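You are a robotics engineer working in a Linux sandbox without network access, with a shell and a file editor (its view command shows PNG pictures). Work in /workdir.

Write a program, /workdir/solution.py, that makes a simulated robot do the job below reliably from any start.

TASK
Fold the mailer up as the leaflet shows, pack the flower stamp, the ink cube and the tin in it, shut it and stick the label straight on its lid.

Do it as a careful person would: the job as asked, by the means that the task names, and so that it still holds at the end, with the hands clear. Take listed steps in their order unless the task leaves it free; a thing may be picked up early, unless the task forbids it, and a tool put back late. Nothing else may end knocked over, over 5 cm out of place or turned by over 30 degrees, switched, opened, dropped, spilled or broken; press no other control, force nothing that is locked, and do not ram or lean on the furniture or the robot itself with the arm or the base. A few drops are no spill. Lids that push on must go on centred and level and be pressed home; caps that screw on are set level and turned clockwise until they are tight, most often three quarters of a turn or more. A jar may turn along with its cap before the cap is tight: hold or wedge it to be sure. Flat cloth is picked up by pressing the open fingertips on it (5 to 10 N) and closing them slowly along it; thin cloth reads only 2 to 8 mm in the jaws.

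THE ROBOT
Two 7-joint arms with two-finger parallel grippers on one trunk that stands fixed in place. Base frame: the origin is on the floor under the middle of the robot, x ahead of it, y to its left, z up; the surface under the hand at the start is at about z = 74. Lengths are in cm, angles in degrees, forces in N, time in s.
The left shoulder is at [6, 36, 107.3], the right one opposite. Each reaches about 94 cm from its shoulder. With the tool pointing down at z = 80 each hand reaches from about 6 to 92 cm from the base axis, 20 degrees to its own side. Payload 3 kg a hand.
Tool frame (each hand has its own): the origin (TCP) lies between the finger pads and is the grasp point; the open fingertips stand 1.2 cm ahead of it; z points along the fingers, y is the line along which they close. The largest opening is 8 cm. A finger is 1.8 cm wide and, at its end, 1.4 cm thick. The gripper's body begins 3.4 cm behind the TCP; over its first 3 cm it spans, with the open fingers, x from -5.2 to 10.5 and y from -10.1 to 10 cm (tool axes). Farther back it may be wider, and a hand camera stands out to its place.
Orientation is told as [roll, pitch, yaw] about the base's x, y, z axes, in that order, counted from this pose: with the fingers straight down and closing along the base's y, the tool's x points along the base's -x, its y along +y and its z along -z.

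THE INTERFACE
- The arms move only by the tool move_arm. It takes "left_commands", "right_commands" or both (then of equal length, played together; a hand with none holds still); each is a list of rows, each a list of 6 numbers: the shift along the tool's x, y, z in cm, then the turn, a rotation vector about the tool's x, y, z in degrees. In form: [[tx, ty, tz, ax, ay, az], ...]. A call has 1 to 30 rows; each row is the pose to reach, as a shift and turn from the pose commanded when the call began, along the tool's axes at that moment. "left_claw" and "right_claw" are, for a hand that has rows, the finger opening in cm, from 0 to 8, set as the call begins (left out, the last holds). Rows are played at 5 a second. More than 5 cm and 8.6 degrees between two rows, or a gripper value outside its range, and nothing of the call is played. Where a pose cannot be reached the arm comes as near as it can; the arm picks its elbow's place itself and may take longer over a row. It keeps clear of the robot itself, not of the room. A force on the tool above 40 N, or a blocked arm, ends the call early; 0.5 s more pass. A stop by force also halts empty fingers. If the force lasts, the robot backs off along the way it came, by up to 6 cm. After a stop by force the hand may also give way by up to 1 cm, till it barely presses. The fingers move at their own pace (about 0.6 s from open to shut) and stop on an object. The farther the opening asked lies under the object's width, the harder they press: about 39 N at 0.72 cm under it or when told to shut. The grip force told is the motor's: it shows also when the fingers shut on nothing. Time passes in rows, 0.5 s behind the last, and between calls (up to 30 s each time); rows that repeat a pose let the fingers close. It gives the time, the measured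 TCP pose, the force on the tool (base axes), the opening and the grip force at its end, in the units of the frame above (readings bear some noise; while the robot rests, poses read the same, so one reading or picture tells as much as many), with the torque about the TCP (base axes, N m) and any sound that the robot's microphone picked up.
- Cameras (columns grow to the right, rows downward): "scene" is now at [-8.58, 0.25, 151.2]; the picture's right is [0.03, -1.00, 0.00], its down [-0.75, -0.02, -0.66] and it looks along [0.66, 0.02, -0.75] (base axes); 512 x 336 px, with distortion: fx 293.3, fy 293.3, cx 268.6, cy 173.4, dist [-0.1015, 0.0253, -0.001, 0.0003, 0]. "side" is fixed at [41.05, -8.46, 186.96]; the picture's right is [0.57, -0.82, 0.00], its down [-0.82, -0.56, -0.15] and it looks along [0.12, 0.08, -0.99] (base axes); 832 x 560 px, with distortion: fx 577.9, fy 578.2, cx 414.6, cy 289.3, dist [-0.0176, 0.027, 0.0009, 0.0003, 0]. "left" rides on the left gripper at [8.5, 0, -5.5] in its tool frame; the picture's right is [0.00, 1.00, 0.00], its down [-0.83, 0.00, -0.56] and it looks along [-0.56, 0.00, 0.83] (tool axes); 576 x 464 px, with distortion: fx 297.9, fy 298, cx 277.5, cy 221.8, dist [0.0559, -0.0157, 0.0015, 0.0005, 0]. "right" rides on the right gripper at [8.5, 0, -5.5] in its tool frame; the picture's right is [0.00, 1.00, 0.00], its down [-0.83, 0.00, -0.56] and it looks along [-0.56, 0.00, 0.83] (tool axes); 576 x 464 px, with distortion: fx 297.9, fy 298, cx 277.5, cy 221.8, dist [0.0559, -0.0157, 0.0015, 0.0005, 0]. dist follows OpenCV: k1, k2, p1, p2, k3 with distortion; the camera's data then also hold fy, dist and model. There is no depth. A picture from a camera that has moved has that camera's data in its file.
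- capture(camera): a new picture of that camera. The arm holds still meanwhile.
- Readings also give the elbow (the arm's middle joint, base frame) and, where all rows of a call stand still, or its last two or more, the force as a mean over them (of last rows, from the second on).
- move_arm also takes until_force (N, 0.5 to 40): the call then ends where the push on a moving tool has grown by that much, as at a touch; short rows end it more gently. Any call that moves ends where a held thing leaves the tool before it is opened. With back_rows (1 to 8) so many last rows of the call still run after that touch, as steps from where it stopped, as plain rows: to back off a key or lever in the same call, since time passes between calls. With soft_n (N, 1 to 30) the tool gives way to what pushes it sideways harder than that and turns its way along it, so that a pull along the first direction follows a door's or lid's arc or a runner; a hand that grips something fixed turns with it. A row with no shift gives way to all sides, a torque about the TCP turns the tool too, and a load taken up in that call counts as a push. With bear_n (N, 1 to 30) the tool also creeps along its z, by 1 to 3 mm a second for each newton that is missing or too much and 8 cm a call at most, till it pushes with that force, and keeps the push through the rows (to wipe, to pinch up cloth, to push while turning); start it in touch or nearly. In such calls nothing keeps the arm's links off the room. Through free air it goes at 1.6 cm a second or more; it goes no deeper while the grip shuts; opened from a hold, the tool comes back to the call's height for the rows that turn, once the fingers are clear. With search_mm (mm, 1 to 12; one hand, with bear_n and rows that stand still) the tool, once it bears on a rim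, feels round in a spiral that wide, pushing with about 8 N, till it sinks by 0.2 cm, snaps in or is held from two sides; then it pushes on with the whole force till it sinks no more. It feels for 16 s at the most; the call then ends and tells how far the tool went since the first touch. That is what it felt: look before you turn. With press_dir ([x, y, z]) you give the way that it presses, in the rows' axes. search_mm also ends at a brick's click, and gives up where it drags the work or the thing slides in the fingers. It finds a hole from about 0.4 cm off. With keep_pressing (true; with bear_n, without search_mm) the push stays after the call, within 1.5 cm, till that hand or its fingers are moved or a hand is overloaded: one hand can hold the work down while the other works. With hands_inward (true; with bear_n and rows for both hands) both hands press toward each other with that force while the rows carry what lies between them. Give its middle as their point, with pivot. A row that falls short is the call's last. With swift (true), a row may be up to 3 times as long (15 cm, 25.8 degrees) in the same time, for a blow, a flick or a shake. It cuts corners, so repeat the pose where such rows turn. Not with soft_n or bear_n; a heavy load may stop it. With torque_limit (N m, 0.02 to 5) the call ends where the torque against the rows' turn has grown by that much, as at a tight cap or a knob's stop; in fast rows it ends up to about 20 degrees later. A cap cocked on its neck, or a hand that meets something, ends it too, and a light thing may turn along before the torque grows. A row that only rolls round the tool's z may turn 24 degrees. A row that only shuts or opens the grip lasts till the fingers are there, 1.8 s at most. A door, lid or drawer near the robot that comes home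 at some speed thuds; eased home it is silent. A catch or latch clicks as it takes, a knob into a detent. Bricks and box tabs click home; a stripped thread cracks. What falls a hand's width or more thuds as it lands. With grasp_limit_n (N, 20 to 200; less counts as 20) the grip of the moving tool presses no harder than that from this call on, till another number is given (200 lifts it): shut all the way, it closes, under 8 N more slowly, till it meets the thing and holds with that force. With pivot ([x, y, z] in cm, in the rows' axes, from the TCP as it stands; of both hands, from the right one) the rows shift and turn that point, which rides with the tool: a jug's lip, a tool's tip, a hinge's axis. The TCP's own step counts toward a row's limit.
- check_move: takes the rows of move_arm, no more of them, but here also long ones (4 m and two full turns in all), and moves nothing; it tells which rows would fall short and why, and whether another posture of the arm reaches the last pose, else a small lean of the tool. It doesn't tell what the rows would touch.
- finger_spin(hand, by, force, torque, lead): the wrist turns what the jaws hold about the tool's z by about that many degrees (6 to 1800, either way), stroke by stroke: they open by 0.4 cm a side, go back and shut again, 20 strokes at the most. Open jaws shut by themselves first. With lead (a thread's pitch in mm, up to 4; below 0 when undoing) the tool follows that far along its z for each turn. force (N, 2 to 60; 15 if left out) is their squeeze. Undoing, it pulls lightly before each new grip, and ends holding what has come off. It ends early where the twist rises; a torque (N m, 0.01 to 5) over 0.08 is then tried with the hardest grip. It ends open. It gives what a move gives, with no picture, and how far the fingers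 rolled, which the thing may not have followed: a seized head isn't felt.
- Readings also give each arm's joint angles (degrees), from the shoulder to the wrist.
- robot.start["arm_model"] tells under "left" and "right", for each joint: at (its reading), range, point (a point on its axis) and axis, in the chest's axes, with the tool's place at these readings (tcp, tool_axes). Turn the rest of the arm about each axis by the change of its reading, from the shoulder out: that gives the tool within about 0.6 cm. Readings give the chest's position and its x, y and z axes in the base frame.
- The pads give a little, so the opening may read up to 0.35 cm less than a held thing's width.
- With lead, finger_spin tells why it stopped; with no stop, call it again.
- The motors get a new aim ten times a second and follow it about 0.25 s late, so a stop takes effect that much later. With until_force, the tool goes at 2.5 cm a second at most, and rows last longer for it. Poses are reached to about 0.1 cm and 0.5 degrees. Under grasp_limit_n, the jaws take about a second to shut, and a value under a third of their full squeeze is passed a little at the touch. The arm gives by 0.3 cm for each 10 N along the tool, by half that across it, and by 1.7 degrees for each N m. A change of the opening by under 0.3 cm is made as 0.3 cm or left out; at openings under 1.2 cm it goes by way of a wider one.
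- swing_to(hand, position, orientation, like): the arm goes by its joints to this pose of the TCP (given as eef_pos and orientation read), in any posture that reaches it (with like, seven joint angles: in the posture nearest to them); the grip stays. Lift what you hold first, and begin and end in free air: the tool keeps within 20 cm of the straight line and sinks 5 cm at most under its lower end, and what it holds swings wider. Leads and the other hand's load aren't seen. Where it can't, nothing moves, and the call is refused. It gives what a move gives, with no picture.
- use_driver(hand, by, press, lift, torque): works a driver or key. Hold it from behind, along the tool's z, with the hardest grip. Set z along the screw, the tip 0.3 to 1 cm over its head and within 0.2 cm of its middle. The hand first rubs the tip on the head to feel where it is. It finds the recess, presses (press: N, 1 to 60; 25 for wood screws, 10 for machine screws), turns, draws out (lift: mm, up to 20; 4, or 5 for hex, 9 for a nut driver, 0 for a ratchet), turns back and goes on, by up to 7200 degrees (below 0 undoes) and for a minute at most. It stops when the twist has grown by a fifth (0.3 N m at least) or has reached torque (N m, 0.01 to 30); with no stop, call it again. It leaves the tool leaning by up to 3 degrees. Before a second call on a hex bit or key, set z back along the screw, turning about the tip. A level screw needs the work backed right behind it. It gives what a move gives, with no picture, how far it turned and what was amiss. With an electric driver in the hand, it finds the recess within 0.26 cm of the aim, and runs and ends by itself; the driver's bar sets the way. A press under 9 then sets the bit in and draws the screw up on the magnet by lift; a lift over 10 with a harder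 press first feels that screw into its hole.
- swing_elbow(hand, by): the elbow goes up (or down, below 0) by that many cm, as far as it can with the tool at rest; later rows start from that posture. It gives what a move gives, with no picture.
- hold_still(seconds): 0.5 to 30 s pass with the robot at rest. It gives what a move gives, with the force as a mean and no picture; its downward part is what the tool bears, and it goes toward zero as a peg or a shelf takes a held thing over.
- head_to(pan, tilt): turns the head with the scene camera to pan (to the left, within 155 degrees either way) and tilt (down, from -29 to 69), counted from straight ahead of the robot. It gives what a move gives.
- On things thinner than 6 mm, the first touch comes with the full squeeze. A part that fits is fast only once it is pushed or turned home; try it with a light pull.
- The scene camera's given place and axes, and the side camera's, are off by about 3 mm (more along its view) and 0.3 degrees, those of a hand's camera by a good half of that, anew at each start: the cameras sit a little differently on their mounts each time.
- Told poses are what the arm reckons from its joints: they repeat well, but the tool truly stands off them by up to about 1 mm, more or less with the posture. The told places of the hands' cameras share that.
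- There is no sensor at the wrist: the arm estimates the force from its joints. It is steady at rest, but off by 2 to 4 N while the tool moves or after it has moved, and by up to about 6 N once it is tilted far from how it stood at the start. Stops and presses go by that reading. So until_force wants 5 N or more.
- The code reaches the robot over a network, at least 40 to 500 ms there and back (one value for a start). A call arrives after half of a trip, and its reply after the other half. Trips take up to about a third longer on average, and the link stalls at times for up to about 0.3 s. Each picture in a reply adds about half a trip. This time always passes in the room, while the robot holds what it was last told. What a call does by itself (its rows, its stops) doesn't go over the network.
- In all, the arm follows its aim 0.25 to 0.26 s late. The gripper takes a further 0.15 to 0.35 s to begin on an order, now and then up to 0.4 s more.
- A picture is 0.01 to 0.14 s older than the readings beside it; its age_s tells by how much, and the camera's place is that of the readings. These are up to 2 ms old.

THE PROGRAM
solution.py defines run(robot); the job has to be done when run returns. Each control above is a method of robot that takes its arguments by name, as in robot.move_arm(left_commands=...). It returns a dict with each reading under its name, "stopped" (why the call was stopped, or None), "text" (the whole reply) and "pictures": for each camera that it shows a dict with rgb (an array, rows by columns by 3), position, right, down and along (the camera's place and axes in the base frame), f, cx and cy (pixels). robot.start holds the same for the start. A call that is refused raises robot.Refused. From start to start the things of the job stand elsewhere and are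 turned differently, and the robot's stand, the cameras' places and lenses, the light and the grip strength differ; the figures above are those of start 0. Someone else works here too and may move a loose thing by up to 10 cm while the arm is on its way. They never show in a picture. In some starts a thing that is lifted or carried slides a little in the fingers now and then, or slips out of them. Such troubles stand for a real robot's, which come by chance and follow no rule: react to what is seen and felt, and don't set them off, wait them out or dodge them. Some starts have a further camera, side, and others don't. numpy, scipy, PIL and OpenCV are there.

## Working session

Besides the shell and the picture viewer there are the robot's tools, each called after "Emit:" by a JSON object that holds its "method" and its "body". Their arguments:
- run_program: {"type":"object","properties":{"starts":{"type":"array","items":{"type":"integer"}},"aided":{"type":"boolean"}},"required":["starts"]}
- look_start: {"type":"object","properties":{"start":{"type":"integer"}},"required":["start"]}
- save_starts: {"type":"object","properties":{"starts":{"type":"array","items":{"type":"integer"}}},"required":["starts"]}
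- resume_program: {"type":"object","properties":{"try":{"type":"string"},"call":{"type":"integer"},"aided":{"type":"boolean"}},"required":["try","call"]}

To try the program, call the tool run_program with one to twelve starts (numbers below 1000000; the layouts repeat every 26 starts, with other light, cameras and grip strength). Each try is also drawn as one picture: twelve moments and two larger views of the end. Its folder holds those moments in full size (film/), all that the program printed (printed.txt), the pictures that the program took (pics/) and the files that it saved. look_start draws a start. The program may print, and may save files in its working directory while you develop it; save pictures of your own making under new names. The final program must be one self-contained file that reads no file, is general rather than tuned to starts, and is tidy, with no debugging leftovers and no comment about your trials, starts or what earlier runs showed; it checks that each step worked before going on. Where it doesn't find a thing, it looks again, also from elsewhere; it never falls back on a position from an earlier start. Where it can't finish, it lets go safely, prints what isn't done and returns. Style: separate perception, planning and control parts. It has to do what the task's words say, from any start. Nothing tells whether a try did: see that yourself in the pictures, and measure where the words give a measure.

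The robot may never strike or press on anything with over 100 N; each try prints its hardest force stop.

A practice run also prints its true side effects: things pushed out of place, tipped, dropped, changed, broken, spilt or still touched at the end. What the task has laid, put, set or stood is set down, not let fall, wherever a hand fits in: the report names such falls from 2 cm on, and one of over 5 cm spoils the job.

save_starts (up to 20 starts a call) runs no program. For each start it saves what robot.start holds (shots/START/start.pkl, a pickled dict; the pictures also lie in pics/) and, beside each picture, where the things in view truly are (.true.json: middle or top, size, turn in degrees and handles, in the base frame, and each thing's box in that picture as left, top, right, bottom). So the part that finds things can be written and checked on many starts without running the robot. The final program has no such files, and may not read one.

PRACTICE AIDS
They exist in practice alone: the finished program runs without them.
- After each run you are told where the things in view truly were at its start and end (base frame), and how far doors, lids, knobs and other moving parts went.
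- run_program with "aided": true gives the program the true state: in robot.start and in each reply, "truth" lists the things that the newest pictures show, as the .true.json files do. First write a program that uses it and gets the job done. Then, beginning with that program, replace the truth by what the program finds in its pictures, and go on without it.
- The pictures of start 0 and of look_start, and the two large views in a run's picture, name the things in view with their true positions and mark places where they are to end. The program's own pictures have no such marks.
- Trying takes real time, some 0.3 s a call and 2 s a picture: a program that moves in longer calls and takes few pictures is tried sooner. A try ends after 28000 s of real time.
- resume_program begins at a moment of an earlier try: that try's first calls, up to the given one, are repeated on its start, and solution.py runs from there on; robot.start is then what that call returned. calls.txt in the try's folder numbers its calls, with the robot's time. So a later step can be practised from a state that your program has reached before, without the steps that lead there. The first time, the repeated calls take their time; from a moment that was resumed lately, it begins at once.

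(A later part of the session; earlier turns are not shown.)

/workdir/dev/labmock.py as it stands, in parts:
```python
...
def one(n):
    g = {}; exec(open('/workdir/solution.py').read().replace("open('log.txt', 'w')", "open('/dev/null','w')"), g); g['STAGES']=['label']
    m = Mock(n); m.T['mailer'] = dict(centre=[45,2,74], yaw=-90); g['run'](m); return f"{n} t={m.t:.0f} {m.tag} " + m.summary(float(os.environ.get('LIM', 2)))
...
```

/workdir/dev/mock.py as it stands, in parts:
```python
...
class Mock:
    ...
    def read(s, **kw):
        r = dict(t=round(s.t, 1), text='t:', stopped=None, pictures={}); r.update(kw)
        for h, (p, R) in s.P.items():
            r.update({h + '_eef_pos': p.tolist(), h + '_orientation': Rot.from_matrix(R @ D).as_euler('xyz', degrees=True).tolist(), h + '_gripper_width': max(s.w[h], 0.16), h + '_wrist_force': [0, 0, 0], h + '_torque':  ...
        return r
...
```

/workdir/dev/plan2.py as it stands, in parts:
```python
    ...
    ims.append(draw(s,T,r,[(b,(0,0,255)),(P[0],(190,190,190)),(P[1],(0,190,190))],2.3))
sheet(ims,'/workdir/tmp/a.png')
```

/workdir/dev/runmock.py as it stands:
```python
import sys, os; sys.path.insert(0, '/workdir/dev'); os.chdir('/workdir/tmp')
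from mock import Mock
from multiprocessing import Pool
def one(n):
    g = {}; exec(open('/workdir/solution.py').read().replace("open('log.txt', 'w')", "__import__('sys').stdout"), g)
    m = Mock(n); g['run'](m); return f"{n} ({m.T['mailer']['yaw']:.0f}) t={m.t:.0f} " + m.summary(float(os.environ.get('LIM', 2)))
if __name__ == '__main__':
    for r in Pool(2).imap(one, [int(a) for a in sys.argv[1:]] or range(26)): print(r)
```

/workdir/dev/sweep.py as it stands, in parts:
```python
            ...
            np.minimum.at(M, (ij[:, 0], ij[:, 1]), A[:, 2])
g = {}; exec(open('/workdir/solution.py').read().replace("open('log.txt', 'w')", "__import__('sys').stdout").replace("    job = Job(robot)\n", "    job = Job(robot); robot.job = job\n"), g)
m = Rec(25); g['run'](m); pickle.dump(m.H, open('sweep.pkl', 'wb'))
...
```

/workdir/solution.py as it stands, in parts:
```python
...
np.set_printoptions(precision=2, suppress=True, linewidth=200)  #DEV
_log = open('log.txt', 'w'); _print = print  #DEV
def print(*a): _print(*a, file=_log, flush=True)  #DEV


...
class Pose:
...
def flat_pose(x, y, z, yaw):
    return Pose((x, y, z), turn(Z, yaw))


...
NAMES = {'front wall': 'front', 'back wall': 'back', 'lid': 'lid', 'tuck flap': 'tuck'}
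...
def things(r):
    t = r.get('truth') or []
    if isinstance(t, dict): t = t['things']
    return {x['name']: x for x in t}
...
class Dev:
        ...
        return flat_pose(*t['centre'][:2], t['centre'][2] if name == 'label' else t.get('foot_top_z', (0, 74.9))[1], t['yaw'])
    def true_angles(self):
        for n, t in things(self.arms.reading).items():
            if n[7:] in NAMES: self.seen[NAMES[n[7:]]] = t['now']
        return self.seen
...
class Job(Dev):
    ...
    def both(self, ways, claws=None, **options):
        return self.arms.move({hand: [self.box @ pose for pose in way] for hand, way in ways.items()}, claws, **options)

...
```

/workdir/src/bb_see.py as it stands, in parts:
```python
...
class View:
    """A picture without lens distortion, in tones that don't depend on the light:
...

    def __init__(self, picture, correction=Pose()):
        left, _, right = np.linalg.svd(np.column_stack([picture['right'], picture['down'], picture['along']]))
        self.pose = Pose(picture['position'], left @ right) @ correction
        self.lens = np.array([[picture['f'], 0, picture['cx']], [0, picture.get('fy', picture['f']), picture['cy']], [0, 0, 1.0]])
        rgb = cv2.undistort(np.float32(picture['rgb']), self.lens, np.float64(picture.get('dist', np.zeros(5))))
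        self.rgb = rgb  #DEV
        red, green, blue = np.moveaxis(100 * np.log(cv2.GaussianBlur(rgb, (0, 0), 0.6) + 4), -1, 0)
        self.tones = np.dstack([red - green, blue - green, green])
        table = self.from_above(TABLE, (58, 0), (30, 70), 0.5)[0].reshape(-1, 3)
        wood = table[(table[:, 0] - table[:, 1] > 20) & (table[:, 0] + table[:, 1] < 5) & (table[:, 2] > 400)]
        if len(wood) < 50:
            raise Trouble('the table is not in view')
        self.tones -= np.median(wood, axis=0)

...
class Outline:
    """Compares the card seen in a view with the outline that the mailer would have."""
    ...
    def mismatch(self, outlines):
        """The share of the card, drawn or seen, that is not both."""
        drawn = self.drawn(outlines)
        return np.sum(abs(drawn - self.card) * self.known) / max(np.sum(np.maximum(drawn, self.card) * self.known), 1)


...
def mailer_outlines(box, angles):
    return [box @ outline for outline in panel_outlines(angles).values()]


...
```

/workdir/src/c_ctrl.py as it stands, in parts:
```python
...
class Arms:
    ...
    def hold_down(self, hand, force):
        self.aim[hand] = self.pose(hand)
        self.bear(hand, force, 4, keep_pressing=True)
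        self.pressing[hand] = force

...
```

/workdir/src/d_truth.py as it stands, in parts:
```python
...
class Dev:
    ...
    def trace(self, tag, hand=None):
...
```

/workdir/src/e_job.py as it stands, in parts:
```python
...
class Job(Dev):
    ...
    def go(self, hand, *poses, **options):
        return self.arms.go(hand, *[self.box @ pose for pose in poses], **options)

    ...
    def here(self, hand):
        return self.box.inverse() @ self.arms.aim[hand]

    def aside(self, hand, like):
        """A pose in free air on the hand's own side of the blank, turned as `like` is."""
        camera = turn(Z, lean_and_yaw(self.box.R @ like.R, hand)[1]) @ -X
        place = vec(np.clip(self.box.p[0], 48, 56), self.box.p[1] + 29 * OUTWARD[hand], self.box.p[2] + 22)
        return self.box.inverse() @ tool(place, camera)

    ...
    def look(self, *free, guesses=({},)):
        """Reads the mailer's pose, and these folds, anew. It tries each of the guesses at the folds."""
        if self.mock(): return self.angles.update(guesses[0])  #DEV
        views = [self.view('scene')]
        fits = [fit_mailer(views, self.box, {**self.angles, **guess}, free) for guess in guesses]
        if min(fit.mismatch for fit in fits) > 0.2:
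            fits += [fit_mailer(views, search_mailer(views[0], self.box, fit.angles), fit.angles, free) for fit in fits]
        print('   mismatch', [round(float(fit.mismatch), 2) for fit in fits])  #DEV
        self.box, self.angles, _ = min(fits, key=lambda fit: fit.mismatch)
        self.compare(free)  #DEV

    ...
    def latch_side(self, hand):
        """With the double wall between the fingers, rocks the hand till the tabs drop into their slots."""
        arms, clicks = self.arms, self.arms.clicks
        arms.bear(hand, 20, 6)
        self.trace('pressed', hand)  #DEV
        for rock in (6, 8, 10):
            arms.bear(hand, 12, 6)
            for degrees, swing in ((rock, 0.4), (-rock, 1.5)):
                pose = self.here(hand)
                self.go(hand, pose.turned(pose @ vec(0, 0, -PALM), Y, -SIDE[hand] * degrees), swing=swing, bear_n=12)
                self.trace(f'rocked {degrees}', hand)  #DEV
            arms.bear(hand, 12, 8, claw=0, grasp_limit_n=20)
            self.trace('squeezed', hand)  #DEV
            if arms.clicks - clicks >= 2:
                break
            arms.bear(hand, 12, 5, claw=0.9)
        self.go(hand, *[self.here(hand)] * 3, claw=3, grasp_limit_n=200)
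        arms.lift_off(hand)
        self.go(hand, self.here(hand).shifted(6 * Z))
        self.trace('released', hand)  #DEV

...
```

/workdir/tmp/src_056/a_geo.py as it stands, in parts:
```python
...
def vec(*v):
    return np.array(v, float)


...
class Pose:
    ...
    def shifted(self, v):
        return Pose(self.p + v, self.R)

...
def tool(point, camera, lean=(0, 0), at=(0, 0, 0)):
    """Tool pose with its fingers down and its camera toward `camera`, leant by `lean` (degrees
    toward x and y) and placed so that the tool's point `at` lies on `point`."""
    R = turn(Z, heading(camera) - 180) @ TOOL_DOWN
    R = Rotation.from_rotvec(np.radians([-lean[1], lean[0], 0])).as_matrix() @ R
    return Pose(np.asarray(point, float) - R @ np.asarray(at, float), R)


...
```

```bash
cd /workdir; python3 - <<'E'
s=open('src/e_job.py').read()
s=s.replace("""        self.trace('pressed', hand)  #DEV
        arms.hold_down(hand, 12)
        self.go(other, self.here(other).shifted(vec(-s * 6, 0, 6)), self.aside(other, tucking))
""","""        self.trace('lid pressed', hand)  #DEV
        arms.hold_down(hand, 12)
        self.go(other, tool(self.here(other).p + vec(-s * 3, 0, 5), -s * X), self.aside(other, tucking))
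""")
open('src/e_job.py','w').write(s)
E
./build all; OMP_NUM_THREADS=1 LIM=0.75 python3 dev/runmock.py 13 23 16 9| grep -vE "swung|elbow" | cut -c1-900; sed -n 1,200p dev/mock.py | cut -c1-220 | head -130
```

```text
13 (-105) t=793 to front:l.j4 0.0; opened:arms -3.3; opened:r.reach -36.1; to flower stamp:r.reach -17.5; to flower stamp:r.j4 0.0; hover:r.reach -15.5; hover:r.j2 0.0; hover:r.j4 0.2; gripped:r.reach -22.7; gripped:r.j2 0.0; gripped:r.j4 0.5; beside:r.reach -35.2; beside:r.j2 0.0; beside:r.j4 0.2; low+2:r.reach -31.0; low+2:r.j2 0.0; lowered:r.reach -29.8; lowered:r.j2 0.0; opened:r.j2 0.0; out:r.reach -49.8; out:r.j2 0.0; to wing:r.reach -76.7; to wing:r.j2 0.0; to wing:arms -5.6; wing 20:r.reach -77.4; wing 20:r.j2 0.0; wing 20:arms -7.0; wing 50:r.reach -77.6; wing 50:r.j2 0.0; wing 50:arms -7.5; wing 90:r.reach -77.3; wing 90:r.j2 0.0; wing 90:arms -7.4; wing 120:r.reach -75.6; wing 120:r.j2 0.0; wing 120:arms -7.4; wing 155:r.reach -83.0; wing 155:r.j2 0.0; wing 155:arms -7.6; wing done:r.reach -62.8; wing done:r.j2 0.0; to lid:arms -4.0; lid 27:arms -3.9; on edge:arms -5.0; crease
23 (-90) t=832 away:l.board 0.3; at back ear:l.board 0.4; free:l.board 0.5; lid pressed:l.j4 0.0
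16 (-102) t=839 to front:l.j4 0.0; away:r.feeder -1.2; released:r.feeder -0.1; lid pressed:l.j4 0.7; drawn:l.j5 0.2
9 (-64) t=817 
"""kinematic stand-in for the robot: reach, arm against arm, hands against the room"""
import sys, os, numpy as np
sys.path.insert(0, '/workdir/dev')
from layouts import layout
from chk import Kin, hand_world, _S, cKDTree, Rot, poly_dist
import pickle
D = np.diag([-1., 1, -1])
def boxdist(P, t, top):
    a = np.radians(t['yaw']); q = (P[:, :2] - t['centre'][:2]) @ np.array([[np.cos(a), -np.sin(a)], [np.sin(a), np.cos(a)]])
    d = np.column_stack([np.abs(q) - np.array(t['size'][:2]) / 2, P[:, 2] - top])
    return np.linalg.norm(np.maximum(d, 0), axis=1) + np.minimum(d.max(1), 0)
class Mock:
    class Refused(Exception): pass
    def __init__(s, n):
        s.start = pickle.load(open(f'/workdir/shots/{n}/start.pkl', 'rb')); s.T = layout(n); s.t = 0; s.tag = ''; s.worst = {}; s.panels = None
        s.K = {h: Kin(s.start['arm_model'][h]) for h in ('left', 'right')}; s.q = {h: s.K[h].at.copy() for h in s.K}
        s.P = {h: (np.array(s.start[h + '_eef_pos']), Rot.from_euler('xyz', s.start[h + '_orientation'], degrees=True).as_matrix() @ D) for h in s.K}
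        s.w = {h: 8.0 for h in s.K}; s.cache = {}
    def note(s, what, v):
        k = (s.tag, what); s.worst[k] = min(s.worst.get(k, 1e9), v)
    def read(s, **kw):
        r = dict(t=round(s.t, 1), text='t:', stopped=None, pictures={}); r.update(kw)
        for h, (p, R) in s.P.items():
            r.update({h + '_eef_pos': p.tolist(), h + '_orientation': Rot.from_matrix(R @ D).as_euler('xyz', degrees=True).tolist(), h + '_gripper_width': max(s.w[h], 0.16), h + '_wrist_force': [0, 0, 0], h + '_torque': 
        return r
    def check(s, moved):
        for h in s.K:
            if h in moved or h not in s.cache:
                s.q[h], e = s.K[h].ik(*s.P[h], s.q[h], it=14)
                s.note(h[0] + '.reach', -e + 3 if e > 0.3 else 9); m = np.minimum(s.q[h] - s.K[h].rng[:, 0], s.K[h].rng[:, 1] - s.q[h]); s.note(f'{h[0]}.j{m.argmin() + 1}', m.min() / 2)
                parts = hand_world(*s.P[h], round(s.w[h] * 2) / 2); A = np.vstack([v[::3] for v in parts.values()]); S = s.K[h].spheres(s.q[h]); s.cache[h] = (A, S, cKDTree(A))
                B = np.vstack([v for k, v in parts.items() if k != 'finger']); s.note(h[0] + '.table', B[:, 2].min() - 74 + 1); s.note(h[0] + '.tip', (parts['finger'][:, 2].min() - 74) * 10 + 3)
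                for n, top in (('label feeder', 81.6), ('project board', 76.7)):
                    if n in s.T: s.note(h[0] + '.' + n.split()[1], min(boxdist(A, s.T[n], top).min(), (boxdist(S[:, :3], s.T[n], top) - S[:, 3]).min()))
        j = getattr(s, 'job', None)
        if j and j.box is not None and os.environ.get('PANELS') and 'left outer' in j.angles:
            key = (j.box.p.tobytes(), repr(j.angles))
            if s.panels is None or s.panels[0] != key:
                pts = []
                for o in s.outlines(j.box, j.angles):
                    for a, b in zip(o, np.roll(o, -1, 0)): pts += [np.linspace(a + (b - a) * t, o.mean(0), 14) for t in np.linspace(0, 1, int(np.linalg.norm(b - a) / 0.5) + 2)]
                s.panels = (key, cKDTree(np.vstack(pts)))
            for h in moved:
                parts = hand_world(*s.P[h], round(s.w[h] * 2) / 2); S = s.cache[h][1]
                s.note(h[0] + '.CARD', min(s.panels[1].query(np.vstack([v for k, v in parts.items() if k != 'finger']), distance_upper_bound=2)[0].min(), (s.panels[1].query(S[:, :3])[0] - S[:, 3]).min() + 1))
        (A, S, TA), (B, U, TB) = s.cache['left'], s.cache['right']
        s.note('arms', min((np.linalg.norm(S[:, None, :3] - U[None, :, :3], axis=2) - S[:, None, 3] - U[None, :, 3]).min(), (TA.query(U[:, :3])[0] - U[:, 3]).min(), (TB.query(S[:, :3])[0] - S[:, 3]).min()))
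        s.note('hands', TA.query(B, distance_upper_bound=4)[0].min() + 1)
    def move_arm(s, until_force=None, **kw):
        rows = {h: kw[h + '_commands'] for h in s.K if h + '_commands' in kw}; P0 = dict(s.P)
        for h in rows: s.w[h] = kw.get(h + '_claw', s.w[h])
        for n in ('tin', 'ink cube', 'flower stamp'):
            for h in rows:
                if kw.get(h + '_claw') == 0 and np.linalg.norm(s.P[h][0] - s.T[n]['centre']) < 1.6: s.w[h] = s.T[n]['size'][0]
        if kw.get('bear_n') == 9 and 'left' in rows:
            d = P0['left'][1] @ np.array(rows['left'][-1][:3])
            for n in ('project board', 'tin', 'ink cube', 'flower stamp'): s.T[n]['centre'] = list(np.add(s.T[n]['centre'], d))
        for k in range(len(next(iter(rows.values())))):
            for h in rows:
                r = np.array(rows[h][k]); p, R = P0[h]; new = (p + R @ r[:3], R @ Rot.from_rotvec(r[3:], degrees=True).as_matrix())
                assert np.linalg.norm(new[0] - s.P[h][0]) <= 5 and np.degrees(Rot.from_matrix(new[1].T @ s.P[h][1]).magnitude()) <= 8.6, (s.tag, 'row too long')
                s.P[h] = new; low = hand_world(*new, round(s.w[h] * 2) / 2)['finger'][:, 2].min()
                if until_force and low < 74.05:
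                    s.P[h] = (new[0] + [0, 0, 74.05 - low], new[1]); s.check(rows); s.t += 1
                    return s.read(stopped='touch', text='t: as was asked')
            s.t += 0.2; s.check(rows)
        s.t += 0.7
        return s.read(stopped='touch', text='t: as was asked') if until_force and until_force < 9 else s.read()
    def swing_to(s, hand, position, orientation, like):
        s.P[hand] = (np.array(position), Rot.from_euler('xyz', orientation, degrees=True).as_matrix() @ D); q = np.array(like, float)
        s.K[hand].home = q; s.q[hand], e = s.K[hand].ik(*s.P[hand], q); s.t += 4; s.check([hand])
        return s.read()
    def swing_elbow(s, hand, by): return s.read()
    def hold_still(s, seconds): s.t += seconds + 0.2; return s.read()
    def summary(s, lim=2.0):
        return '; '.join(f'{t}:{w} {v:.1f}' for (t, w), v in s.worst.items() if v < lim and 'tip' not in w and not ('board' in w and (t in ('hover', 'gripped', '') or 'board slid' in t)) and not ('feeder' in w and t in (
```

```bash
cd /workdir; python3 - <<'E'
s=open('src/bb_see.py').read()
s=s.replace('''        """The share of the card, drawn or seen, that is not both."""
        drawn = self.drawn(outlines)
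        return np.sum(abs(drawn - self.card) * self.known) / max(np.sum(np.maximum(drawn, self.card) * self.known), 1)
''','''        """The share of the card, drawn or seen close by, that is not both."""
        drawn = self.drawn(outlines)
        near = self.known * (cv2.distanceTransform(np.uint8(drawn < 0.5), cv2.DIST_L2, 3) * self.pixel < 3)
        return np.sum(abs(drawn - self.card) * near) / max(np.sum(np.maximum(drawn, self.card) * near), 1)
''')
open('src/bb_see.py','w').write(s)
E
cat > dev/mis.py <<'E'
import sys, glob, pickle, os
os.chdir('/workdir/tmp'); g = {}
exec(open('/workdir/solution.py').read().replace("open('log.txt', 'w')", "__import__('sys').stdout"), g); globals().update({k: v for k, v in g.items() if k != 'print'})
for run in sys.argv[1:]:
    out = []
    for f in sorted(glob.glob(f'/workdir/runs/{run}/v*_scene.pkl')):
        d = pickle.load(open(f, 'rb')); T = things(d)
        if d['box'] is None or 'mailer' not in T: continue
        v = View(d['pic'], Pose(*d['correction'])); m = T['mailer']; box = flat_pose(*m['centre'][:2], 74, m['yaw'])
        a = {**d['angles'], **d['true_angles'], **{NAMES[n[7:]]: t['now'] for n, t in T.items() if n[7:] in NAMES}}
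        o = Outline(v, box); out.append(f"{f[-13:-10]}:{o.mismatch(mailer_outlines(box, a)):.2f}/{o.mismatch(mailer_outlines(box.shifted(vec(0,2,0)), a)):.2f}")
    print(run, ' '.join(out))
E
./build all; python3 dev/mis.py 057_start0 057_start14 057_start18 057_start22 058_start0 060_start0 061_start0
```

```text
057_start0 v04:0.10/0.10 v05:0.03/0.18 v06:0.04/0.14 v07:0.10/0.21 v08:0.03/0.15 v09:0.12/0.18 v10:0.04/0.16 v11:0.04/0.16 v12:0.04/0.12 v13:0.08/0.22
057_start14 v04:0.09/0.15 v05:0.06/0.19 v06:0.03/0.13 v07:0.09/0.17 v08:0.05/0.15 v09:0.09/0.16 v10:0.06/0.15 v11:0.05/0.14 v12:0.07/0.13
057_start18 v04:0.09/0.16 v05:0.02/0.13 v06:0.02/0.13 v07:0.03/0.13 v08:0.03/0.13 v09:0.04/0.15 v10:0.10/0.20 v11:0.03/0.15 v12:0.12/0.20 v13:0.03/0.15 v14:0.03/0.15 v15:0.05/0.14
057_start22 v04:0.14/0.21 v05:0.03/0.15 v06:0.03/0.15 v07:0.04/0.15 v08:0.04/0.14 v09:0.08/0.18 v10:0.04/0.15 v11:0.07/0.15
058_start0 v03:0.06/0.22 v07:0.05/0.22 v11:0.06/0.22 v13:0.07/0.23 v14:0.07/0.25 v15:0.06/0.26 v16:0.07/0.25 v23:0.08/0.27 v30:0.03/0.27
060_start0 v01:0.05/0.26 v08:0.04/0.24
061_start0 v01:0.05/0.25 v08:0.07/0.32
```

```bash
cd /workdir; sed -i 's/if min(fit.mismatch for fit in fits) > 0.2:/if min(fit.mismatch for fit in fits) > 0.15:/' src/e_job.py; ./build all; cp -r src tmp/src_062
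```

```text
(no output)
```

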